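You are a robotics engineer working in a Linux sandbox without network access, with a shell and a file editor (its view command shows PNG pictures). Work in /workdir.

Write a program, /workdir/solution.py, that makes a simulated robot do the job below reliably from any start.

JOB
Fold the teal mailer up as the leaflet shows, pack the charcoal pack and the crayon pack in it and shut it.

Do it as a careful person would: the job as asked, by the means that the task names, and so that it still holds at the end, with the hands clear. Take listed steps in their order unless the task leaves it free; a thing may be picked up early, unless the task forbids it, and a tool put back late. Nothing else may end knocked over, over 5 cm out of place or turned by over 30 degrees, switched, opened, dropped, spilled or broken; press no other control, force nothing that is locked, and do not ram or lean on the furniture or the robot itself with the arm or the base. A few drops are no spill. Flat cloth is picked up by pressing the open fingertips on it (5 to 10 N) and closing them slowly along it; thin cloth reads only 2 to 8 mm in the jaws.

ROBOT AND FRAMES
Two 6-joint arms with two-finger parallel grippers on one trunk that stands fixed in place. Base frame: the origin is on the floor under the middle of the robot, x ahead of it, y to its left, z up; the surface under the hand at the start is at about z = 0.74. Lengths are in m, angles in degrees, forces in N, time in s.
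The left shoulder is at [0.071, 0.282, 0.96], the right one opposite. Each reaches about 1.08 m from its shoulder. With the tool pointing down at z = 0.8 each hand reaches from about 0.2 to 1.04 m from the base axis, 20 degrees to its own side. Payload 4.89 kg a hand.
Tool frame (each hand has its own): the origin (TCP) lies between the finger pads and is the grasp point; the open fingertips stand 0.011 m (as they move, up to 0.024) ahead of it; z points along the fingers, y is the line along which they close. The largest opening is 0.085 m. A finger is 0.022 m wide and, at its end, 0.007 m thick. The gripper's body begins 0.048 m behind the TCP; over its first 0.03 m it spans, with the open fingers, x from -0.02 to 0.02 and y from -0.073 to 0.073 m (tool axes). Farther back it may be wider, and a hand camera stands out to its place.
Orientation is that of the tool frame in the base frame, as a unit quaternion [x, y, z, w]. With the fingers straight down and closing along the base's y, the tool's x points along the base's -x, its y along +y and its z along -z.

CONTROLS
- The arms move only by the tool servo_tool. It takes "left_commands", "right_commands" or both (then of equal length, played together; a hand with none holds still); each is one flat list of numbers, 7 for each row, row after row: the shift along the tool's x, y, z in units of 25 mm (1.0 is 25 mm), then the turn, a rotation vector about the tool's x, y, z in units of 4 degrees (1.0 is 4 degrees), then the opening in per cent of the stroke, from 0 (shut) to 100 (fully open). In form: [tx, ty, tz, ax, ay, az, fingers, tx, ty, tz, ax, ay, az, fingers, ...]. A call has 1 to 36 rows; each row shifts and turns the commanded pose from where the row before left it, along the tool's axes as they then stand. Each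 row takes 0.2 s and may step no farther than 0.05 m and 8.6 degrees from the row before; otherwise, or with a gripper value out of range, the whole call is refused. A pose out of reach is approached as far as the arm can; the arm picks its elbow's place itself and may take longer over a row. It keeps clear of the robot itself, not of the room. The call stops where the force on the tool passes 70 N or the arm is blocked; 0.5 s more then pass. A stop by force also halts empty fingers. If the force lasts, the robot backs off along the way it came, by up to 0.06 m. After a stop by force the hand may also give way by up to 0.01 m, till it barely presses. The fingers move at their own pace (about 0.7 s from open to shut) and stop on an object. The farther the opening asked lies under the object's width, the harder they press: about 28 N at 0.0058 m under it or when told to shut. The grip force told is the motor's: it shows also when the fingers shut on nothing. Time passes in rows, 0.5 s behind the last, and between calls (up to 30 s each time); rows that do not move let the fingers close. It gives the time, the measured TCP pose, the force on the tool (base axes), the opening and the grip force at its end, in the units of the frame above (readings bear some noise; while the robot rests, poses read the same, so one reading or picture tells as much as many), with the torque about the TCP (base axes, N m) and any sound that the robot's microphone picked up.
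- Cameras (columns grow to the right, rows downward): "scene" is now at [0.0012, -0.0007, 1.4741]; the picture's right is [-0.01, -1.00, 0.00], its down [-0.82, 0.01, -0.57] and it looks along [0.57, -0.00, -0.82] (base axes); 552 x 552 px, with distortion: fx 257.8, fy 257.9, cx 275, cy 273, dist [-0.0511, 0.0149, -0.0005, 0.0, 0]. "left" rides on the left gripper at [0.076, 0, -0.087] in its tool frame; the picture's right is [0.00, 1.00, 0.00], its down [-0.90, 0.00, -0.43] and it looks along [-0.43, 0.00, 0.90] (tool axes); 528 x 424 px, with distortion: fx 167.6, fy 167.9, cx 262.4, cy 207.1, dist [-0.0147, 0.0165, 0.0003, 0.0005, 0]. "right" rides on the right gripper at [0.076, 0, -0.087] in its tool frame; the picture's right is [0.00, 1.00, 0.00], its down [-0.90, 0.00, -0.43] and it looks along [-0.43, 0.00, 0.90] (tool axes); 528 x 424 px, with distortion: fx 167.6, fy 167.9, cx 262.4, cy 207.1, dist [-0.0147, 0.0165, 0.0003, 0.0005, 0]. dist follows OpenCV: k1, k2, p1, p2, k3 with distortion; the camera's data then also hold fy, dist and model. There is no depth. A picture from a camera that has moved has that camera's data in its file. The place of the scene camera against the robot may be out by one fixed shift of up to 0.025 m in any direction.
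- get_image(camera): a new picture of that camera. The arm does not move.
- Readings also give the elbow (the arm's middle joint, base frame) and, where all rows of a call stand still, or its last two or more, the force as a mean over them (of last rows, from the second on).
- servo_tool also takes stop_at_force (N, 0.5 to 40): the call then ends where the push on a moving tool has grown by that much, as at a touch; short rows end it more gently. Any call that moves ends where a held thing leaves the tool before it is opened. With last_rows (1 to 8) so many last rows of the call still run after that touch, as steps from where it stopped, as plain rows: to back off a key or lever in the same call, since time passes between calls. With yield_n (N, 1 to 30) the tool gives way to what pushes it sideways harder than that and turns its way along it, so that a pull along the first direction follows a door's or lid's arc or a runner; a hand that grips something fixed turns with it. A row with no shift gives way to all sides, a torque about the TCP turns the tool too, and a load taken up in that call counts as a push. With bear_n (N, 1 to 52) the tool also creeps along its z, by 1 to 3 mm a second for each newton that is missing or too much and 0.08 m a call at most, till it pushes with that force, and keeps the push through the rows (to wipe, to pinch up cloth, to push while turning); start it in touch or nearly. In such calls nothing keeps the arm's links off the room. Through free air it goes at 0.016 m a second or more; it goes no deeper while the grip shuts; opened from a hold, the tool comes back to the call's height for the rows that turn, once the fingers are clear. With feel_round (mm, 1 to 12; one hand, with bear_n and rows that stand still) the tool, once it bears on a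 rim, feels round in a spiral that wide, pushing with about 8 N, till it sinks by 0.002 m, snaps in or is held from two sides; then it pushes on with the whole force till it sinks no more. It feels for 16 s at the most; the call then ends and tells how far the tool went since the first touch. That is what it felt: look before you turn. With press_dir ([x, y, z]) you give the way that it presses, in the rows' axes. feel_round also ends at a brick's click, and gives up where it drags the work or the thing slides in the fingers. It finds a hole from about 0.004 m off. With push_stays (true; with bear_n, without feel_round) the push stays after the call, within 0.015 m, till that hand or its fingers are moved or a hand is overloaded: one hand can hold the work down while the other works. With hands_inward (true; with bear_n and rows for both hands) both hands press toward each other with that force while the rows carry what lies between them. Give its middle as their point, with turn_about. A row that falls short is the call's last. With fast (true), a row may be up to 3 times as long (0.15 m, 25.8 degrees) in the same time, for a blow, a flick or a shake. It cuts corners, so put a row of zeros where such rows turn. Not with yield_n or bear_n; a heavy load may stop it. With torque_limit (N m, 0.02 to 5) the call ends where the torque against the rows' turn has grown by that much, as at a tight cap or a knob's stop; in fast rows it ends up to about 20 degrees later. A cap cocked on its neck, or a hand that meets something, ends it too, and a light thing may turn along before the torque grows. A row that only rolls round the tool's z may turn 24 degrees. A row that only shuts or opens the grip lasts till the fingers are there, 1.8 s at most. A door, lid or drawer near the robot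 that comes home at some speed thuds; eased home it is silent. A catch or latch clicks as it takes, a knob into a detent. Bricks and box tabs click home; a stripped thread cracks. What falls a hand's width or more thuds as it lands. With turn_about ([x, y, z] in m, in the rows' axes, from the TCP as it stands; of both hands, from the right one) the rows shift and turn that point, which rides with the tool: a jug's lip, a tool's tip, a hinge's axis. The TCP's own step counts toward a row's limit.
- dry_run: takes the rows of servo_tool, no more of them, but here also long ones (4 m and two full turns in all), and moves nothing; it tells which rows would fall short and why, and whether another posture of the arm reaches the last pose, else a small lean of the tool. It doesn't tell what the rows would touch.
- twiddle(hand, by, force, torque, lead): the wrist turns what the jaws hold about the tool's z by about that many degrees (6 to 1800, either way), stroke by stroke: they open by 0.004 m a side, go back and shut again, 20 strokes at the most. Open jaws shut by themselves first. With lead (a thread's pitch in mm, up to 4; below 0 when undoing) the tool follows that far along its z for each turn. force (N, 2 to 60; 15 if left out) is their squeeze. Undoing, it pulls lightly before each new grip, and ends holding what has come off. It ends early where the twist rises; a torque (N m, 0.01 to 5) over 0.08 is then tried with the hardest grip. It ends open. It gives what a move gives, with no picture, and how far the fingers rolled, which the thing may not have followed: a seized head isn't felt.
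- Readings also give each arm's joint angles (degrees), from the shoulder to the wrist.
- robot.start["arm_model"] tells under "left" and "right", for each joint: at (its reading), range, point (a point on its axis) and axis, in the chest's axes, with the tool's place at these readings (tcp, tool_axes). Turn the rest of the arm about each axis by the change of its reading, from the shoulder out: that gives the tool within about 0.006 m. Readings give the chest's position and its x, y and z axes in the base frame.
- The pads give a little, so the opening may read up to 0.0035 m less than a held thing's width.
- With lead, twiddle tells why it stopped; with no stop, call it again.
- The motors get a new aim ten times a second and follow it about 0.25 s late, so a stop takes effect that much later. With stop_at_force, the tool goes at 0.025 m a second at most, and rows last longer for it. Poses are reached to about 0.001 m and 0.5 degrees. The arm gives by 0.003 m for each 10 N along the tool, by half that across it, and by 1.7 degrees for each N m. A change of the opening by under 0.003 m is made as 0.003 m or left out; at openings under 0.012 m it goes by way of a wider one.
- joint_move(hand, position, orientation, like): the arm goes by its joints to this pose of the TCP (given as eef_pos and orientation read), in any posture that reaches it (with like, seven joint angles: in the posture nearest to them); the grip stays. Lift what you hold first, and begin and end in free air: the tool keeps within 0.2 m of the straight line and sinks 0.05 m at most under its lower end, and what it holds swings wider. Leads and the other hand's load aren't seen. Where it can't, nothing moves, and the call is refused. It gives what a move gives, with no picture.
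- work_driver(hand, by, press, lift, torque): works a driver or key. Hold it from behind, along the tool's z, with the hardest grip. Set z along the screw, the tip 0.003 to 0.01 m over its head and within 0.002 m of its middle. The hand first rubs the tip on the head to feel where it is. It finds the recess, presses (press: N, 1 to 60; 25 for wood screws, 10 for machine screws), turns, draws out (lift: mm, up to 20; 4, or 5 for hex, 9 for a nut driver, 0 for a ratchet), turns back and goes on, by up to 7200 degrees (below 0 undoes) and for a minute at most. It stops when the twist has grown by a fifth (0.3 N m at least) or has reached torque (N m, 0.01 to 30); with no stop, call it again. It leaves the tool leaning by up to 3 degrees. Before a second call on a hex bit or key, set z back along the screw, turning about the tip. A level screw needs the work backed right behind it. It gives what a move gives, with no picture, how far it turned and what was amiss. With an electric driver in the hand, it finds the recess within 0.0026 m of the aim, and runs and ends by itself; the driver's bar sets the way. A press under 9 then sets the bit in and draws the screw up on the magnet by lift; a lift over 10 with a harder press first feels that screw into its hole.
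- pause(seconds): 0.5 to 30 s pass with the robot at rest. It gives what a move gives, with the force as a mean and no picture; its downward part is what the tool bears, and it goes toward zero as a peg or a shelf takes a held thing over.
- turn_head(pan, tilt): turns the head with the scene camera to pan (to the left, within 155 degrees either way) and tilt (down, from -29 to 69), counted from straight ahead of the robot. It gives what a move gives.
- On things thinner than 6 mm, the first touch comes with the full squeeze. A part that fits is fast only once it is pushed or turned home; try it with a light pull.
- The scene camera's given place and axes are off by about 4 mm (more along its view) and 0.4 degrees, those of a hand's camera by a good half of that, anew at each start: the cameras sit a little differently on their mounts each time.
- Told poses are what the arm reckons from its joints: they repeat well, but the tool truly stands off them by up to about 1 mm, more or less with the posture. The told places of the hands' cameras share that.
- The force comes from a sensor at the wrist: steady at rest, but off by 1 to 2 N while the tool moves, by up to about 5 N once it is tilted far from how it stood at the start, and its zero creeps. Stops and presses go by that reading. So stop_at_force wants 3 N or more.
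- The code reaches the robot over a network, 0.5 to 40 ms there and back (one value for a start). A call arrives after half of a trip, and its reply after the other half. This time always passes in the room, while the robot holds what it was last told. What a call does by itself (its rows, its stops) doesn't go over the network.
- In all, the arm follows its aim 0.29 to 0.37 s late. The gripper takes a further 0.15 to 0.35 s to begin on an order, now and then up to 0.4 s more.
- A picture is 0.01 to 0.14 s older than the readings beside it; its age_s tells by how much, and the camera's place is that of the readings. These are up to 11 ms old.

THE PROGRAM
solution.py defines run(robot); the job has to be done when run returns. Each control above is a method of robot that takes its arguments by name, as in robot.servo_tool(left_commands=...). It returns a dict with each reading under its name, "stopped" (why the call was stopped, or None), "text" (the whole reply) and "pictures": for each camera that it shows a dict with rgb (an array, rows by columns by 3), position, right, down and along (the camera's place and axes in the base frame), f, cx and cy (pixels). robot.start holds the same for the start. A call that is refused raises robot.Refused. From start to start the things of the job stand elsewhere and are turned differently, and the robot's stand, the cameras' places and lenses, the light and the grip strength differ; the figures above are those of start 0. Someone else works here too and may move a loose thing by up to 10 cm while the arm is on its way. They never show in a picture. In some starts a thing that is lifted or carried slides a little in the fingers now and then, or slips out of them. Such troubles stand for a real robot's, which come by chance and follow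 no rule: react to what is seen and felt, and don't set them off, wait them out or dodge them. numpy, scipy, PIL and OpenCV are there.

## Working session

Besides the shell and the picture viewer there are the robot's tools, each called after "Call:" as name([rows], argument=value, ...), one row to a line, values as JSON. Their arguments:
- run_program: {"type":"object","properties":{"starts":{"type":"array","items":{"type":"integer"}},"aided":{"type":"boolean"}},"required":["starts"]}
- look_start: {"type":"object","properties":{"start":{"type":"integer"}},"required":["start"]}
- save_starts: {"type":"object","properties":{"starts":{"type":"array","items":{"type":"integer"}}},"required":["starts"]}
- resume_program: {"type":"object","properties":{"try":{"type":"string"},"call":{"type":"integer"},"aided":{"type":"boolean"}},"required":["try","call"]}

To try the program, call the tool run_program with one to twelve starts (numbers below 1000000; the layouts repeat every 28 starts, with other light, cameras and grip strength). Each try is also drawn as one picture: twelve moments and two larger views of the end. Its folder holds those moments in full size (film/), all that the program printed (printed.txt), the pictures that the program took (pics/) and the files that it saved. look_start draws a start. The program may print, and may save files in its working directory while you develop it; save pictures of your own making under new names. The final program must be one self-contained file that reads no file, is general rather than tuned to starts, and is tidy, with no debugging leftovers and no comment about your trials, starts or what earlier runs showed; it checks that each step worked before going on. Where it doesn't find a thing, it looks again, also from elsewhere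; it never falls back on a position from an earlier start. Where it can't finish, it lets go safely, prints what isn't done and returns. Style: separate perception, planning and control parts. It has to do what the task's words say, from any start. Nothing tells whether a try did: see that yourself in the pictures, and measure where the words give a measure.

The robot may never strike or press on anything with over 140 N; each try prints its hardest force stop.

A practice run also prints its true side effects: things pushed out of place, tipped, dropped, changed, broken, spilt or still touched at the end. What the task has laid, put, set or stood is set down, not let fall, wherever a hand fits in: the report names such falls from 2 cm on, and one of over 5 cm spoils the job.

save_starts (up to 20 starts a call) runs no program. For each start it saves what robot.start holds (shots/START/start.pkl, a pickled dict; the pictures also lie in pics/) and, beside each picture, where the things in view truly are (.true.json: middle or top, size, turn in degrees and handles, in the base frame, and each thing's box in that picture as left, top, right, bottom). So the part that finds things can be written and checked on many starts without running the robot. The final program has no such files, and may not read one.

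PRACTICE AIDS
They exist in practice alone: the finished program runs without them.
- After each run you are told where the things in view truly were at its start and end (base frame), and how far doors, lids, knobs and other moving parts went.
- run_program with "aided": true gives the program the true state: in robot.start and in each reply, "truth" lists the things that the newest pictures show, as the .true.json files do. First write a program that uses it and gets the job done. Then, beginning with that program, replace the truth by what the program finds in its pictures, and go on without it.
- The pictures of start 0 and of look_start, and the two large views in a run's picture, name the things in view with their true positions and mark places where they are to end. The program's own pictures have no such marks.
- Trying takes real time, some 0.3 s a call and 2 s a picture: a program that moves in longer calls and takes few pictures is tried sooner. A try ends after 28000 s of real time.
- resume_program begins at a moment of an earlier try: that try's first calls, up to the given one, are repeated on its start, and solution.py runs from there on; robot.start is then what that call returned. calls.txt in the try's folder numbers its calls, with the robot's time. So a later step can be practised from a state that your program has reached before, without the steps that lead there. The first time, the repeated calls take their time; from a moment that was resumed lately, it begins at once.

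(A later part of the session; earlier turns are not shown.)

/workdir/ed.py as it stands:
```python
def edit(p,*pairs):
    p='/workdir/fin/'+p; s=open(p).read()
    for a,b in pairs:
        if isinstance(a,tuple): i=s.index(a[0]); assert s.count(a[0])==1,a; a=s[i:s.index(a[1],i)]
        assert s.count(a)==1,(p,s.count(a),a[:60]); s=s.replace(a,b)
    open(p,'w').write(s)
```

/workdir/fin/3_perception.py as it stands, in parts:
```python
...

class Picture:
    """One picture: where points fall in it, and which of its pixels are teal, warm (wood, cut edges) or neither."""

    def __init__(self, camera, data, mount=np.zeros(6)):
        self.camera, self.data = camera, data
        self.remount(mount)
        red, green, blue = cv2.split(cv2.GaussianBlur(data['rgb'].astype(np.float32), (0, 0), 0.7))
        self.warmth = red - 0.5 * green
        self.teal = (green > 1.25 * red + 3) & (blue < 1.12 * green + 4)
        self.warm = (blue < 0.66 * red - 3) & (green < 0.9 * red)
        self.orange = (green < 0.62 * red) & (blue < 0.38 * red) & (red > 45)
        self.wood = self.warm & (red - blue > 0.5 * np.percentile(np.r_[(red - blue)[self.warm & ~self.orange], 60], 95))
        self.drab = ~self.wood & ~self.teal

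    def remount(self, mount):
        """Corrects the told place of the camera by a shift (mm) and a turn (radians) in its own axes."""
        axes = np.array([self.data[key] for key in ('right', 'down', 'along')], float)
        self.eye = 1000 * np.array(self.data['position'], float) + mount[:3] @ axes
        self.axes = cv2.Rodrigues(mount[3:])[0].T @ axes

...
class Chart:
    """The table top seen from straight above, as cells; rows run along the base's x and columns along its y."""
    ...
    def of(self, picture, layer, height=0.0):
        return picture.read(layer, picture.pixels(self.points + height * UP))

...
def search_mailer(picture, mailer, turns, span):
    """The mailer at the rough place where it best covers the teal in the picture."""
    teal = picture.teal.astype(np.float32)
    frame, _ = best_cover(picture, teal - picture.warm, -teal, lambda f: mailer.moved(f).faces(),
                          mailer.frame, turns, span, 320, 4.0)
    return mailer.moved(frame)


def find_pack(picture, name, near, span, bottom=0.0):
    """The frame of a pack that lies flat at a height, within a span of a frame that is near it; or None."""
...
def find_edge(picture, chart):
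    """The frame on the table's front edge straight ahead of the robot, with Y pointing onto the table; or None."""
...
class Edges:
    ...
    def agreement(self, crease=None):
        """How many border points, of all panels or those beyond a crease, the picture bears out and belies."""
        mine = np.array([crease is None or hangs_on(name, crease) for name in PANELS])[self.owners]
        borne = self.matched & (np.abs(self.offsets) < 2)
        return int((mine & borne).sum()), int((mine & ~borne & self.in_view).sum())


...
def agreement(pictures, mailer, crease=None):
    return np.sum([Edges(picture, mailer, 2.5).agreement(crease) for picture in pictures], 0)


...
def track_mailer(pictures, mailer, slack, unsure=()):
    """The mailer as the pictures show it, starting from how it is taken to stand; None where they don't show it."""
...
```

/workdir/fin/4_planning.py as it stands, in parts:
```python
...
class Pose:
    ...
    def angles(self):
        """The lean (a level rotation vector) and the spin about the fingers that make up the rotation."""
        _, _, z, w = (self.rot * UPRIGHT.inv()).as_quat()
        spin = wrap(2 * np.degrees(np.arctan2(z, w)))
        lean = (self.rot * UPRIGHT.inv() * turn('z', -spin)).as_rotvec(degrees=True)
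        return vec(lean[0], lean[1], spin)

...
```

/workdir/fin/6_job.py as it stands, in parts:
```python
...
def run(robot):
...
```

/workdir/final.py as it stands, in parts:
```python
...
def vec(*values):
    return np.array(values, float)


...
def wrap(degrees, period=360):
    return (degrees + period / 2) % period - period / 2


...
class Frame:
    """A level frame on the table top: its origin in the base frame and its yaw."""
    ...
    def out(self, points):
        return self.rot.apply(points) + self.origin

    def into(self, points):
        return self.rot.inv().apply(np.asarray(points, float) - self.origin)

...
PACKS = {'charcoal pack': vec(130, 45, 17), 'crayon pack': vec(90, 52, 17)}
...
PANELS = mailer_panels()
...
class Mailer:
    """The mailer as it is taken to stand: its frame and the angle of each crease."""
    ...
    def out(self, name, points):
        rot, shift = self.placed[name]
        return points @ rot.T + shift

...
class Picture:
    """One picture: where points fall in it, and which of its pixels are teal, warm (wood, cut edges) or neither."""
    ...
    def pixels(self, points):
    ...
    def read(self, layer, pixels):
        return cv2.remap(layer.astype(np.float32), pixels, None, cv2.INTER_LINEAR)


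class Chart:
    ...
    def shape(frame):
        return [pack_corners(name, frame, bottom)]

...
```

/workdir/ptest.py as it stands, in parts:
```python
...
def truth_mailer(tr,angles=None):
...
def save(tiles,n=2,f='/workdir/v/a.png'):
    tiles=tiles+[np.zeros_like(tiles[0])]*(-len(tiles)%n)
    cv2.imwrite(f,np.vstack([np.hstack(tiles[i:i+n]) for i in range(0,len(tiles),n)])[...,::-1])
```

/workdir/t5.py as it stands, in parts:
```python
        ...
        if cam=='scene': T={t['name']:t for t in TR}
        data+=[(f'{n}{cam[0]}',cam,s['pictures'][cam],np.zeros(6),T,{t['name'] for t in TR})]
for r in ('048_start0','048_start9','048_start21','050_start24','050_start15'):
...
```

View /workdir/v/a.png

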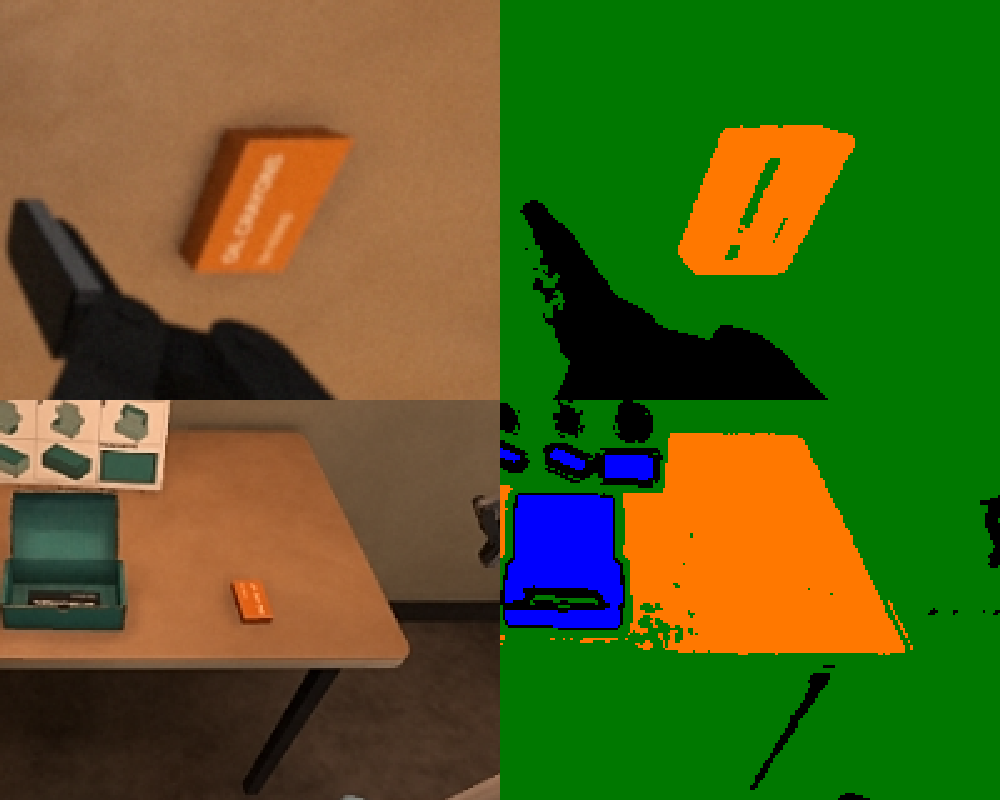

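Call:
save_starts(starts=[100,101,102,103,104,105,106,107,108,109,110,111,112,113,114,115,116,117,118,119])

```text
shots/100: start.pkl, pics/000_scene.true.json, pics/000_right.true.json, pics/000_left.true.json
shots/101: start.pkl, pics/000_scene.true.json, pics/000_right.true.json, pics/000_left.true.json
shots/102: start.pkl, pics/000_scene.true.json, pics/000_right.true.json, pics/000_left.true.json
shots/103: start.pkl, pics/000_scene.true.json, pics/000_right.true.json, pics/000_left.true.json
shots/104: start.pkl, pics/000_scene.true.json, pics/000_right.true.json, pics/000_left.true.json
shots/105: start.pkl, pics/000_scene.true.json, pics/000_right.true.json, pics/000_left.true.json
shots/106: start.pkl, pics/000_scene.true.json, pics/000_right.true.json, pics/000_left.true.json
shots/107: start.pkl, pics/000_scene.true.json, pics/000_right.true.json, pics/000_left.true.json
shots/108: start.pkl, pics/000_scene.true.json, pics/000_right.true.json, pics/000_left.true.json
shots/109: start.pkl, pics/000_scene.true.json, pics/000_right.true.json, pics/000_left.true.json
shots/110: start.pkl, pics/000_scene.true.json, pics/000_right.true.json, pics/000_left.true.json
shots/111: start.pkl, pics/000_scene.true.json, pics/000_right.true.json, pics/000_left.true.json
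shots/112: start.pkl, pics/000_scene.true.json, pics/000_right.true.json, pics/000_left.true.json
shots/113: start.pkl, pics/000_scene.true.json, pics/000_right.true.json, pics/000_left.true.json
shots/114: start.pkl, pics/000_scene.true.json, pics/000_right.true.json, pics/000_left.true.json
shots/115: start.pkl, pics/000_scene.true.json, pics/000_right.true.json, pics/000_left.true.json
shots/116: start.pkl, pics/000_scene.true.json, pics/000_right.true.json, pics/000_left.true.json
shots/117: start.pkl, pics/000_scene.true.json, pics/000_right.true.json, pics/000_left.true.json
shots/118: start.pkl, pics/000_scene.true.json, pics/000_right.true.json, pics/000_left.true.json
shots/119: start.pkl, pics/000_scene.true.json, pics/000_right.true.json, pics/000_left.true.json
```

Call:
save_starts(starts=[120,121,122,123,124,125,126,127,128,129,130,131,132,133,134,135,136,137,138,139])

```text
shots/120: start.pkl, pics/000_scene.true.json, pics/000_right.true.json, pics/000_left.true.json
shots/121: start.pkl, pics/000_scene.true.json, pics/000_right.true.json, pics/000_left.true.json
shots/122: start.pkl, pics/000_scene.true.json, pics/000_right.true.json, pics/000_left.true.json
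shots/123: start.pkl, pics/000_scene.true.json, pics/000_right.true.json, pics/000_left.true.json
shots/124: start.pkl, pics/000_scene.true.json, pics/000_right.true.json, pics/000_left.true.json
shots/125: start.pkl, pics/000_scene.true.json, pics/000_right.true.json, pics/000_left.true.json
shots/126: start.pkl, pics/000_scene.true.json, pics/000_right.true.json, pics/000_left.true.json
shots/127: start.pkl, pics/000_scene.true.json, pics/000_right.true.json, pics/000_left.true.json
shots/128: start.pkl, pics/000_scene.true.json, pics/000_right.true.json, pics/000_left.true.json
shots/129: start.pkl, pics/000_scene.true.json, pics/000_right.true.json, pics/000_left.true.json
shots/130: start.pkl, pics/000_scene.true.json, pics/000_right.true.json, pics/000_left.true.json
shots/131: start.pkl, pics/000_scene.true.json, pics/000_right.true.json, pics/000_left.true.json
shots/132: start.pkl, pics/000_scene.true.json, pics/000_right.true.json, pics/000_left.true.json
shots/133: start.pkl, pics/000_scene.true.json, pics/000_right.true.json, pics/000_left.true.json
shots/134: start.pkl, pics/000_scene.true.json, pics/000_right.true.json, pics/000_left.true.json
shots/135: start.pkl, pics/000_scene.true.json, pics/000_right.true.json, pics/000_left.true.json
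shots/136: start.pkl, pics/000_scene.true.json, pics/000_right.true.json, pics/000_left.true.json
shots/137: start.pkl, pics/000_scene.true.json, pics/000_right.true.json, pics/000_left.true.json
shots/138: start.pkl, pics/000_scene.true.json, pics/000_right.true.json, pics/000_left.true.json
shots/139: start.pkl, pics/000_scene.true.json, pics/000_right.true.json, pics/000_left.true.json
```

```bash
cd /workdir; cat > data.py <<'EOF'
exec(open('/workdir/ptest.py').read())
import json,os
def tj(n,cam):
    TR=json.load(open(glob.glob(f'/workdir/shots/{n}/pics/*{cam}.true.json')[0])); return TR if isinstance(TR,list) else [v for v in TR.values() if isinstance(v,list)][0]
def starts():
    for n in sorted(int(d) for d in os.listdir('/workdir/shots')):
        s=pickle.load(open(f'/workdir/shots/{n}/start.pkl','rb')); T={}
        for cam in ('left','right','scene'): T.update({t['name']:t for t in tj(n,cam)})
        for cam in ('scene','left','right'): yield n,cam,s['pictures'][cam],T,{t['name'] for t in tj(n,cam)}
EOF
cat > /tmp/p.py <<'EOF'
exec(open('/workdir/data.py').read())
R={}
def med(p,pts):
    u=p.pixels(pts).round().astype(int); H,W=p.data['rgb'].shape[:2]; ok=(u[:,0]>=0)&(u[:,0]<W)&(u[:,1]>=0)&(u[:,1]<(H if p.camera=='scene' else 190))
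    return p.data['rgb'][u[ok,1],u[ok,0]].astype(float)
g=np.random.default_rng(0)
for n,cam,pic,T,seen in starts():
    p=Picture(cam,pic); r={}
    c=med(p,np.c_[g.uniform(570,950,3000),g.uniform(-500,500,3000),np.full(3000,740)]); w=c[(c[:,0]>c[:,1]*1.12)&(c[:,0]>.55*np.percentile(c[:,0],90))] if len(c) else c
    if len(w)<100: continue
    r['wood']=np.median(w,0); t=c[c[:,1]>1.15*c[:,0]+3]
    if len(t)>50: r['teal']=np.median(t,0)
    for k in PACKS:
        if k in seen:
            f=Frame(np.array(T[k]['centre'])*1000,T[k]['yaw']); c=med(p,f.out(np.c_[g.uniform(-.4,.4,(200,2))*PACKS[k][:2],np.full(200,17)]))
            if len(c)>100: r[k[:2]]=np.median(c,0)
    if cam=='scene':
        c=med(p,np.c_[g.uniform(300,360,300),g.uniform(-150,150,300),np.full(300,740)]); r['floor']=np.median(c,0)
    R[n,cam]=r
np.set_printoptions(precision=2)
for cams in (('scene',),('left','right')):
    print(cams)
    for k in ('wood','teal','cr','ch','floor'):
        A=np.array([r[k] for key,r in R.items() if k in r and key[1] in cams]); 
        if not len(A): continue
        B=np.array([r[k]/r['wood'] for key,r in R.items() if k in r and key[1] in cams]); q=lambda x:np.percentile(x,[0,10,50,90,100])
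        print(' ',k,len(A),'R',q(A[:,0]).round(),'G/R',q(A[:,1]/A[:,0]),'B/R',q(A[:,2]/A[:,0]))
        if k!='wood': print('     rel R',q(B[:,0]),'G/R',q(B[:,1]/B[:,0]),'B/R',q(B[:,2]/B[:,0]))
S=sorted((r['wood'][2]/r['wood'][0],k) for k,r in R.items() if k[1]=='scene'); print(S[:3],S[-3:])
tiles=[cv2.resize(pickle.load(open(f'/workdir/shots/{k[0]}/start.pkl','rb'))['pictures']['scene']['rgb'][:400],None,fx=.7,fy=.7,interpolation=cv2.INTER_AREA) for _,k in S[:3]+S[-3:]]; save(tiles,3)
EOF
python3 /tmp/p.py
```

```text
('scene',)
  wood 72 R [110. 127. 146. 169. 192.] G/R [0.6  0.68 0.72 0.74 0.8 ] B/R [0.34 0.41 0.46 0.49 0.56]
  teal 72 R [49. 55. 65. 80. 88.] G/R [1.49 1.71 1.81 1.88 2.09] B/R [1.2  1.48 1.66 1.79 2.09]
     rel R [0.42 0.42 0.45 0.47 0.5 ] G/R [2.42 2.47 2.53 2.58 2.67] B/R [3.47 3.5  3.61 3.71 3.96]
  cr 72 R [140. 158. 190. 218. 250.] G/R [0.44 0.51 0.53 0.57 0.64] B/R [0.12 0.17 0.21 0.27 0.35]
     rel R [1.06 1.17 1.3  1.36 1.41] G/R [0.71 0.72 0.74 0.8  0.89] B/R [0.29 0.39 0.47 0.61 0.75]
  ch 72 R [ 25.  34.  53.  97. 135.] G/R [0.56 0.73 0.81 0.88 1.03] B/R [0.35 0.51 0.63 0.76 0.97]
     rel R [0.2  0.24 0.35 0.68 0.94] G/R [0.93 1.03 1.15 1.21 1.28] B/R [0.98 1.14 1.41 1.6  1.72]
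  floor 72 R [20. 27. 33. 41. 47.] G/R [0.68 0.76 0.81 0.85 0.93] B/R [0.35 0.48 0.58 0.65 0.72]
     rel R [0.17 0.19 0.23 0.27 0.3 ] G/R [1.04 1.09 1.13 1.16 1.19] B/R [0.88 1.12 1.27 1.36 1.41]
('left', 'right')
  wood 108 R [ 96. 124. 148. 170. 219.] G/R [0.66 0.68 0.72 0.76 0.81] B/R [0.4  0.43 0.47 0.53 0.58]
  teal 102 R [44. 55. 66. 79. 98.] G/R [1.62 1.7  1.81 1.91 1.98] B/R [1.35 1.49 1.64 1.82 1.97]
     rel R [0.41 0.43 0.46 0.48 0.58] G/R [2.36 2.42 2.5  2.58 2.64] B/R [3.12 3.32 3.46 3.61 3.75]
  cr 27 R [157. 162. 182. 226. 239.] G/R [0.51 0.51 0.53 0.63 0.7 ] B/R [0.13 0.18 0.25 0.42 0.53]
     rel R [1.12 1.19 1.29 1.48 1.57] G/R [0.71 0.72 0.76 0.88 0.95] B/R [0.28 0.39 0.56 0.89 1.05]
  ch 18 R [ 30.  37.  60. 102. 166.] G/R [0.74 0.84 0.89 0.95 0.97] B/R [0.55 0.69 0.78 0.89 0.91]
     rel R [0.2  0.26 0.46 0.76 0.99] G/R [1.1  1.19 1.23 1.26 1.27] B/R [1.37 1.54 1.65 1.73 1.78]
[(np.float64(0.33962264150943394), (6, 'scene')), (np.float64(0.37857142857142856), (132, 'scene')), (np.float64(0.381294964028777), (108, 'scene'))] [(np.float64(0.5153374233128835), (133, 'scene')), (np.float64(0.5277777777777778), (135, 'scene')), (np.float64(0.5625), (137, 'scene'))]
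```

View /workdir/v/a.png

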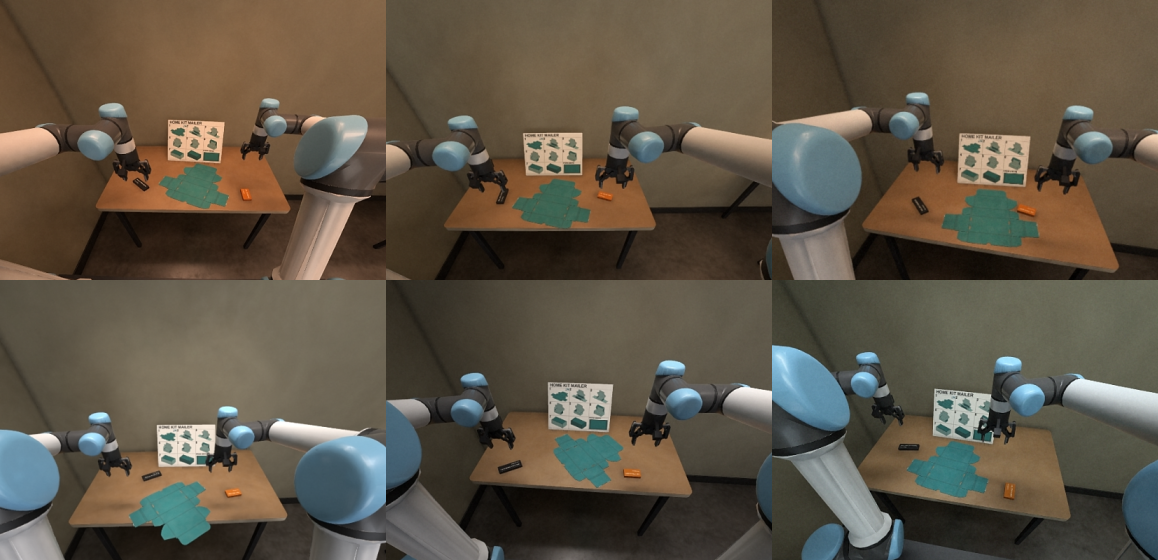

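```bash
cd /workdir && cat > /tmp/e.py <<'EOF'
exec(open('ed.py').read())
edit('3_perception.py',
('class Picture:','WOOD = vec(148, 106, 69)  # the colour that the table is given in every picture\n\n\nclass Picture:'),
("cv2.split(cv2.GaussianBlur(data['rgb'].astype(np.float32), (0, 0), 0.7))","cv2.split(self._balanced())"),
(("        self.wood = self.warm &","    def remount"),'''        self.wood = self.warm & (red - blue > 44)
        self.drab = ~self.wood & ~self.teal

    def _balanced(self):
        """The picture with the light's and the camera's colour cast taken out, as judged by the table top."""
        rgb = cv2.GaussianBlur(self.data['rgb'].astype(np.float32), (0, 0), 0.7)
        table = np.vstack([Chart(half=(250, 550), cell=10.0).of(self, rgb).reshape(-1, 3), WOOD])
        table = table[table[:, 0] > 1.12 * table[:, 1] + 3]
        table = table[table[:, 0] > 0.55 * np.percentile(table[:, 0], 90)]
        return rgb * np.float32(WOOD / np.median(table, 0))

'''))
EOF
python3 /tmp/e.py; cat > t7.py <<'EOF'
# pack scores on saved starts + run shots: t7.py charcoal|crayon [thresholds]
exec(open('/workdir/data.py').read())
_b=best_cover; last=[0]
def best_cover(*a):
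    r=_b(*a); last[0]=r; return r
name=sys.argv[1]+' pack'; data=[]
for n,cam,pic,T,seen in starts():
    if name in T and (cam=='scene' or n%3==0): data.append((f'{n}{cam[0]}',cam,pic,np.zeros(6),T[name],(Frame((750,0),0),640,0.),'start'+('' if name in seen else '-unseen')))
for r in glob.glob('/workdir/runs/05[4-9]_*/shots.pkl')+glob.glob('/workdir/runs/06*/shots.pkl'):
    k=0
    for s in pickle.load(open(r,'rb')):
        for f in s.get('find',[]):
            if f[0]==name and name in s['packs'] and k<7: k+=1; data.append((r.split('/')[-2].replace('_start','.')+'#%d'%s['n'],s['cam'],s['pic'],s['mount'],s['packs'][name],(Frame(f[1],f[2]),f[3],f[4]),'box' if f[4] else 'scene' if s['cam']=='scene' else 'hand'))
for k in eval(sys.argv[2]) if len(sys.argv)>2 else [None]:
    G={}; false=[]
    for tag,cam,pic,mount,T,args,kind in data:
        p=Picture(cam,pic,mount); t=Frame(np.array(T['centre'])*1000,T['yaw'])
        if k: r,g,b=cv2.split(p._balanced()); p.wood=p.warm&(r-b>k); p.drab=~p.wood&~p.teal
        find_pack(p,name,*args); f,sc=last[0]; e=t.into(f.origin)[:2]
        if np.hypot(*e)<45: G.setdefault(kind,[]).append((round(sc,2),tag,*np.abs(e),abs(wrap(f.yaw-t.yaw,180))))
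        else: false.append((round(sc,2),tag,kind))
    print('thr',k)
    for kind,g in G.items(): print(' ',kind,len(g),[x[:2] for x in sorted(g)[:5]],'med',np.median([x[0] for x in g]),'err',np.mean([x[2:] for x in g],0),np.max([x[2:] for x in g],0))
    print('  false',len(false),sorted(false)[::-1][:5],'missed',[f[:2] for f in false if f[2] in('hand','box','scene')][:8])
EOF
(python3 t7.py crayon > /tmp/a & python3 t7.py charcoal '[38,44,50]' > /tmp/b; wait); cat /tmp/a /tmp/b
```

```text
thr None
  start 108 [(1.08, '9r'), (1.22, '0r'), (1.29, '126l'), (1.39, '30l'), (1.4, '6r')] med 1.91 err [6.4 7.1 2.4] [30.4 25.5 82. ]
  scene 21 [(1.88, '055.24#2'), (1.89, '055.9#2'), (1.89, '057.2#2'), (1.89, '057.6#234'), (1.89, '057.6#239')] med 1.91 err [7.4 8.3 1. ] [18.6 24.1  6. ]
  hand 43 [(1.31, '055.9#15'), (1.48, '054.25#249'), (1.55, '054.19#7'), (1.57, '054.1#7'), (1.72, '055.24#7')] med 1.87 err [1.3 1.  0.4] [3.  2.8 2. ]
  box 15 [(1.65, '057.2#251'), (1.66, '057.10#240'), (1.71, '057.4#245'), (1.71, '057.7#245'), (1.71, '057.8#240')] med 1.74 err [2.  0.5 0.9] [3.  1.3 2.3]
  false 15 [(1.04, '15l', 'start'), (1.02, '105l', 'start'), (1.01, '18l', 'start'), (1.0, '3l', 'start'), (1.0, '27l', 'start')] missed [(1.0, '057.6#231'), (1.0, '057.6#236'), (1.0, '057.6#241')]
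thr 38
  start 104 [(1.56, '1s'), (1.6, '20s'), (1.65, '21r'), (1.66, '111s'), (1.73, '102l')] med 1.86 err [6.4 7.4 1.2] [22.8 27.9  5. ]
  scene 21 [(1.76, '057.6#2'), (1.76, '057.6#7'), (1.76, '057.6#9'), (1.77, '055.9#2'), (1.8, '054.19#2')] med 1.82 err [ 9.  10.2  1.3] [27.3 27.   4. ]
  hand 27 [(1.86, '054.21#7'), (1.86, '055.21#7'), (1.87, '054.25#224'), (1.87, '057.4#213'), (1.87, '057.5#219')] med 1.91 err [1.3 0.8 0.7] [3.1 2.2 2. ]
  box 15 [(1.91, '057.4#228'), (1.92, '054.25#239'), (1.92, '054.3#223'), (1.92, '055.23#266'), (1.92, '057.10#223')] med 1.92 err [1.1 0.9 0.5] [2.6 1.7 1.1]
  false 17 [(1.56, '117r', 'start'), (1.53, '18r', 'start'), (1.52, '9r', 'start'), (1.52, '6r', 'start'), (1.52, '24r', 'start')] missed [(1.14, '055.24#226')]
thr 44
  start 105 [(1.54, '1s'), (1.56, '0r'), (1.62, '20s'), (1.65, '21r'), (1.66, '111s')] med 1.89 err [6.6 7.3 0.9] [23.4 28.3  5. ]
  scene 21 [(1.84, '055.9#2'), (1.84, '057.6#2'), (1.85, '057.6#7'), (1.86, '057.2#2'), (1.86, '057.6#9')] med 1.88 err [ 9.  10.2  0.6] [27.3 27.   3. ]
  hand 27 [(1.71, '055.21#7'), (1.72, '054.21#7'), (1.73, '055.23#251'), (1.73, '057.5#219'), (1.75, '055.21#253')] med 1.81 err [1.5 1.4 1.2] [5.9 4.  4. ]
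  box 15 [(1.91, '057.4#228'), (1.92, '054.25#239'), (1.92, '054.3#223'), (1.92, '055.23#266'), (1.92, '057.10#223')] med 1.92 err [1.1 0.9 0.5] [2.6 1.7 1.1]
  false 16 [(1.56, '117r', 'start'), (1.54, '6r', 'start'), (1.53, '18r', 'start'), (1.53, '138r', 'start'), (1.52, '9r', 'start')] missed [(1.1, '055.24#226')]
thr 50
  start 104 [(1.5, '1s'), (1.57, '0r'), (1.63, '20s'), (1.66, '111s'), (1.7, '12l')] med 1.89 err [6.6 7.5 0.8] [22.8 28.1  3. ]
  scene 21 [(1.86, '057.7#2'), (1.87, '054.1#2'), (1.88, '057.6#2'), (1.88, '057.6#7'), (1.88, '057.6#9')] med 1.9 err [ 9.  10.1  0.5] [26.3 27.   1. ]
  hand 27 [(1.59, '055.23#251'), (1.59, '057.5#219'), (1.6, '054.21#7'), (1.6, '055.21#253'), (1.6, '055.21#7')] med 1.7 err [1.3 3.1 3.8] [ 8.6 14.3 21. ]
  box 15 [(1.91, '057.4#228'), (1.92, '054.25#239'), (1.92, '054.3#223'), (1.92, '055.23#266'), (1.92, '057.10#223')] med 1.92 err [1.1 0.9 0.5] [2.6 1.7 1.1]
  false 17 [(1.56, '117r', 'start'), (1.55, '6r', 'start'), (1.53, '18r', 'start'), (1.53, '12r', 'start'), (1.52, '9r', 'start')] missed [(1.13, '055.24#226')]
```

```bash
cd /workdir && sed -i 's/p.wood=p.warm&(r-b>k);/p.wood=p.warm\&(r-b>k[0])\&(b<k[1]*r);/' t7.py && (python3 t7.py charcoal '[(34,.66),(30,.58)]' > /tmp/a & python3 t7.py charcoal '[(30,.54),(36,.56)]' > /tmp/b; wait); cat /tmp/a /tmp/b | cut -c1-220; cat > /tmp/p.py <<'EOF'
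exec(open('/workdir/ptest.py').read())
tiles=[]
for r,n in (('055_start9',15),('054_start25',249),('054_start19',7)):
    s=[s for s in pickle.load(open(f'/workdir/runs/{r}/shots.pkl','rb')) if s['n']==n][0]
    p=Picture(s['cam'],s['pic'],s['mount']); im=s['pic']['rgb']; m=np.dstack([p.orange*255,p.warm*120,p.teal*255]).astype(np.uint8)
    tiles+=[np.vstack([i[70:290,110:420] for i in (im,m)])]
save(tiles,3)
EOF
python3 /tmp/p.py
```

```text
thr (34, 0.66)
  start 104 [(1.57, '1s'), (1.58, '20s'), (1.64, '21r'), (1.65, '111s'), (1.69, '125s')] med 1.82 err [6.3 7.4 2. ] [20.6 27.9  8. ]
  scene 21 [(1.71, '057.6#7'), (1.72, '057.6#2'), (1.72, '057.6#9'), (1.73, '055.9#2'), (1.75, '057.8#2')] med 1.77 err [ 8.8 10.1  2.1] [25.3 26.5  5. ]
  hand 27 [(1.9, '054.21#15'), (1.91, '054.21#7'), (1.91, '055.21#17'), (1.91, '055.21#7'), (1.91, '057.11#219')] med 1.93 err [1.2 0.7 0.5] [4.1 2.1 2. ]
  box 15 [(1.91, '057.4#228'), (1.92, '054.25#239'), (1.92, '054.3#223'), (1.92, '055.23#266'), (1.92, '057.10#223')] med 1.92 err [1.1 0.9 0.5] [2.6 1.7 1.1]
  false 17 [(1.56, '117r', 'start'), (1.52, '9r', 'start'), (1.52, '6r', 'start'), (1.52, '24r', 'start'), (1.52, '18r', 'start')] missed [(1.12, '055.24#226')]
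thr (30, 0.58)
  start 103 [(1.54, '1s'), (1.55, '20s'), (1.63, '21r'), (1.64, '111s'), (1.64, '16s')] med 1.78 err [6.5 7.5 2.7] [19.2 27.4  8. ]
  scene 21 [(1.65, '057.6#2'), (1.65, '057.6#7'), (1.65, '057.6#9'), (1.67, '055.9#2'), (1.71, '057.2#2')] med 1.73 err [ 8.7 10.2  3.3] [25.3 27.   7. ]
  hand 27 [(1.87, '057.4#213'), (1.89, '055.21#17'), (1.89, '057.11#219'), (1.89, '057.11#7'), (1.9, '057.8#208')] med 1.93 err [1.5 0.5 0.7] [3.5 1.7 2. ]
  box 15 [(1.91, '057.4#228'), (1.92, '054.25#239'), (1.92, '054.3#223'), (1.92, '055.23#266'), (1.92, '057.10#223')] med 1.92 err [1.1 0.9 0.5] [2.6 1.7 1.1]
  false 18 [(1.57, '117r', 'start'), (1.53, '6r', 'start'), (1.53, '24r', 'start'), (1.53, '12r', 'start'), (1.52, '9r', 'start')] missed [(1.09, '055.24#226')]
thr (30, 0.54)
  start 103 [(1.54, '1s'), (1.55, '20s'), (1.56, '123l'), (1.6, '0l'), (1.6, '21r')] med 1.79 err [7.4 7.6 2.5] [25.  29.2  8. ]
  scene 21 [(1.67, '055.9#2'), (1.7, '057.6#2'), (1.72, '057.2#2'), (1.73, '057.7#2'), (1.73, '057.8#2')] med 1.77 err [10.2 11.   2.5] [25.3 29.2  5. ]
  hand 27 [(1.6, '057.4#213'), (1.7, '057.11#7'), (1.73, '057.5#219'), (1.74, '057.11#219'), (1.75, '057.11#15')] med 1.86 err [1.5 0.8 1. ] [4. 6. 4.]
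  box 15 [(1.91, '057.4#228'), (1.92, '054.25#239'), (1.92, '054.3#223'), (1.92, '055.23#266'), (1.92, '057.10#223')] med 1.92 err [1.1 0.9 0.5] [2.6 1.7 1.1]
  false 18 [(1.56, '117r', 'start'), (1.54, '6r', 'start'), (1.54, '24r', 'start'), (1.54, '18r', 'start'), (1.53, '12r', 'start')] missed [(1.19, '055.24#226')]
thr (36, 0.56)
  start 104 [(1.56, '1s'), (1.59, '20s'), (1.65, '21r'), (1.66, '111s'), (1.71, '123l')] med 1.84 err [6.6 7.5 1.5] [21.9 27.9  5. ]
  scene 21 [(1.73, '057.6#9'), (1.75, '055.9#2'), (1.75, '057.6#2'), (1.75, '057.6#7'), (1.76, '057.7#2')] med 1.8 err [ 9.4 10.1  1.9] [27.3 27.   5. ]
  hand 27 [(1.7, '057.4#213'), (1.8, '057.11#219'), (1.8, '057.11#7'), (1.81, '057.8#208'), (1.82, '054.19#225')] med 1.89 err [1.4 0.6 0.6] [3.2 2.  2. ]
  box 15 [(1.91, '057.4#228'), (1.92, '054.25#239'), (1.92, '054.3#223'), (1.92, '055.23#266'), (1.92, '057.10#223')] med 1.92 err [1.1 0.9 0.5] [2.6 1.7 1.1]
  false 17 [(1.56, '117r', 'start'), (1.53, '6r', 'start'), (1.53, '18r', 'start'), (1.53, '123r', 'start'), (1.52, '9r', 'start')] missed [(1.14, '055.24#226')]
```

View /workdir/v/a.png

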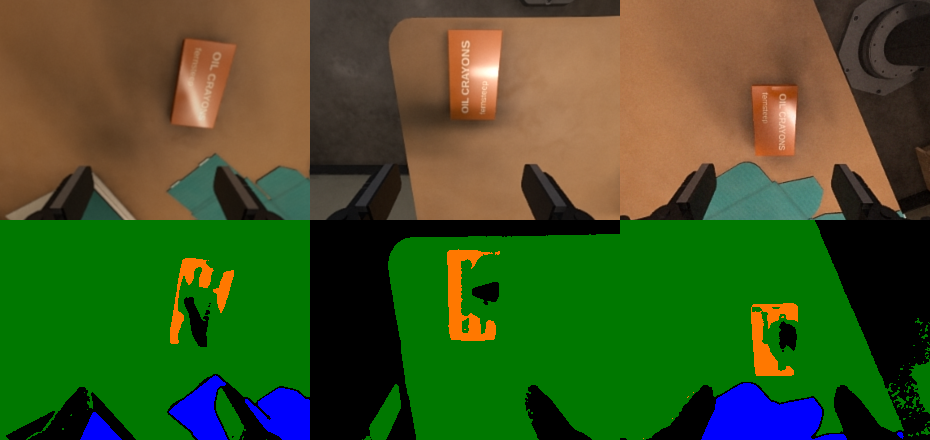

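```bash
cd /workdir && python3 - <<'EOF'
exec(open('ed.py').read())
edit('3_perception.py',("self.drab = ~self.wood & ~self.teal","self.drab = ~self.teal & ~(self.warm & (red - blue > 38))"))
s=open('t7.py').read()
i=s.index("        if k: r,g,b"); j=s.index("\n",i)
open('t7.py','w').write(s[:i]+"        if k: r,g,b=cv2.split(p._balanced()); exec(k)"+s[j:])
EOF
(python3 t7.py crayon '["p.orange=(r-g>np.minimum(.38*r,58))&(r>45)"]' > /tmp/a & python3 t7.py crayon '["p.orange=(r-g>np.interp(r,[0,45,165,190,230],[20,17,63,60,20]))"]' > /tmp/b; wait); cat /tmp/a /tmp/b | cut -c1-220
```

```text
thr p.orange=(r-g>np.minimum(.38*r,58))&(r>45)
  start 108 [(1.19, '9r'), (1.29, '126l'), (1.39, '30l'), (1.7, '120r'), (1.74, '9l')] med 1.91 err [6.2 6.8 2.3] [29.9 22.5 82. ]
  scene 21 [(1.84, '057.6#239'), (1.85, '057.6#234'), (1.85, '057.6#244'), (1.86, '055.24#2'), (1.87, '055.9#2')] med 1.91 err [7.5 8.2 0.9] [18.1 22.5  4. ]
  hand 43 [(1.68, '054.1#7'), (1.7, '054.19#7'), (1.7, '055.9#15'), (1.81, '054.25#249'), (1.87, '054.25#15')] med 1.92 err [1.2 1.  0.3] [3.  2.8 2. ]
  box 15 [(1.89, '057.2#251'), (1.9, '054.19#257'), (1.91, '055.21#306'), (1.92, '054.3#240'), (1.92, '055.24#263')] med 1.93 err [2.  0.6 0.8] [3.  1.3 2.3]
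  false 15 [(1.04, '15l', 'start'), (1.02, '105l', 'start'), (1.01, '18l', 'start'), (1.0, '3l', 'start'), (1.0, '27l', 'start')] missed [(1.0, '057.6#231'), (1.0, '057.6#236'), (1.0, '057.6#241')]
thr p.orange=(r-g>np.interp(r,[0,45,165,190,230],[20,17,63,60,20]))
  start 108 [(1.09, '9r'), (1.29, '126l'), (1.39, '30l'), (1.71, '120r'), (1.74, '9l')] med 1.91 err [6.2 7.  2.2] [29.5 24.  82. ]
  scene 21 [(1.88, '055.24#2'), (1.89, '055.9#2'), (1.89, '057.2#2'), (1.89, '057.6#234'), (1.89, '057.6#239')] med 1.91 err [7.5 8.3 0.8] [18.6 23.3  4. ]
  hand 43 [(1.67, '054.1#7'), (1.67, '054.19#7'), (1.87, '054.25#15'), (1.87, '054.25#7'), (1.87, '057.11#236')] med 1.91 err [1.2 1.  0.2] [3.  2.8 2. ]
  box 15 [(1.91, '055.21#306'), (1.92, '054.19#257'), (1.92, '054.3#240'), (1.92, '055.23#283'), (1.92, '055.24#263')] med 1.93 err [2.1 0.5 0.8] [3.  1.3 2.3]
  false 15 [(1.51, '0l', 'start'), (1.33, '12l', 'start'), (1.12, '117l', 'start'), (1.04, '15l', 'start'), (1.02, '105l', 'start')] missed [(1.0, '057.6#231'), (1.0, '057.6#236'), (1.01, '057.6#241')]
```

```bash
cd /workdir && python3 - <<'EOF'
exec(open('ed.py').read())
edit('3_perception.py',("self.orange = (green < 0.62 * red) & (blue < 0.38 * red) & (red > 45)","self.orange = red - green > np.clip(0.38 * red, 20, 58)"))
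EOF
cat > t8.py <<'EOF'
# regression of the mailer tracking on recorded shots: t8.py run [run..]
exec(open('/workdir/data.py').read())
for r in sys.argv[1:]:
    if r=='starts':
        E=[]
        for n,cam,pic,T,seen in starts():
            if cam!='scene': continue
            p=Picture(cam,pic); m=track_mailer([p],search_mailer(p,Mailer(Frame((750,0),0)),range(0,360,6),480),{}); e=find_edge(p,Chart(half=(600,400)))
            t=truth_mailer(list(T.values())); x=m and err(m,t)
            if not m or not e or abs(x).max()>32 or abs(x[2])>3 or abs(e.yaw+90)>2: print(n,x,e and (e.origin,e.yaw))
            if e: E.append((n%28,round(e.origin[0])))
        print(sorted(E)); continue
    E=[];out=[];A=[]
    for s in pickle.load(open(f'/workdir/runs/{r}/shots.pkl','rb')):
        if 'unsure' not in s or s['cam']=='scene' or not s['truth'] or not s['belief'] or 'calibrate' in s['where']: continue
        p=Picture(s['cam'],s['pic'],s['mount']); b=Mailer(Frame(*s['belief'][:2]),s['belief'][2]); t=Mailer(Frame(*s['truth'][:2]),s['truth'][2])
        m=track_mailer([p],b,s['slack'],s['unsure'])
        if not m: out.append((s['n'],None)); continue
        if s['mount'].any(): E.append(np.abs(err(m,t)))
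        a=agreement([p],m); A.append(a[0]/(a[1]+1))
        w={c:round(m.angles[c]-t.angles[c]) for c in PANELS if c in s['listed'] and abs(m.angles[c]-t.angles[c])>6}
        if w: out.append((s['n'],w))
    print(r,len(E),np.mean(E,0),np.max(E,0),'least ratio %.1f'%min(A),out)
EOF
(python3 t8.py starts > /tmp/a & python3 t8.py 057_start{6,2,4,5,7,8,10,11} 055_start{9,21,24} > /tmp/b; wait); cat /tmp/a /tmp/b | cut -c1-900
```

```text
[(0, 393), (0, 396), (0, 398), (1, 484), (1, 496), (1, 498), (2, 480), (2, 484), (2, 497), (3, 384), (3, 391), (3, 401), (4, 423), (4, 446), (5, 382), (5, 388), (6, 534), (6, 543), (7, 392), (7, 397), (8, 523), (8, 530), (9, 535), (9, 550), (10, 534), (10, 544), (11, 533), (11, 541), (12, 391), (12, 399), (13, 441), (13, 453), (14, 425), (14, 434), (15, 490), (15, 497), (16, 535), (16, 538), (16, 548), (17, 387), (17, 390), (17, 405), (18, 432), (18, 437), (18, 447), (19, 434), (19, 438), (19, 452), (20, 528), (20, 530), (20, 543), (21, 525), (21, 529), (21, 539), (22, 439), (22, 445), (22, 456), (23, 530), (23, 540), (23, 548), (24, 540), (24, 547), (24, 554), (25, 389), (25, 397), (25, 397), (26, 392), (26, 397), (26, 400), (27, 531), (27, 531), (27, 543)]
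057_start6 31 [0.6 0.6 0.2] [1.5 1.8 0.5] least ratio 2.8 []
057_start2 28 [0.6 0.6 0.2] [1.5 1.4 0.4] least ratio 3.1 []
057_start4 29 [0.5 1.1 0.6] [1.1 3.9 0.9] least ratio 2.8 []
057_start5 28 [0.5 0.7 0.2] [1.2 2.3 0.5] least ratio 3.4 []
057_start7 28 [0.6 0.7 0.2] [1.3 2.1 0.6] least ratio 2.8 []
057_start8 29 [0.5 0.7 0.3] [1.4 2.1 0.7] least ratio 2.9 []
057_start10 28 [0.6 0.5 0.2] [1.  1.4 0.5] least ratio 3.5 []
057_start11 28 [0.6 0.6 0.2] [1.5 1.7 0.7] least ratio 2.9 []
055_start9 28 [0.6 0.8 0.1] [1.7 1.7 0.4] least ratio 3.0 []
055_start21 30 [1.6 1.1 0.5] [2.6 2.7 0.8] least ratio 3.2 []
055_start24 30 [0.5 0.6 0.3] [1.2 1.5 0.8] least ratio 3.8 []
```

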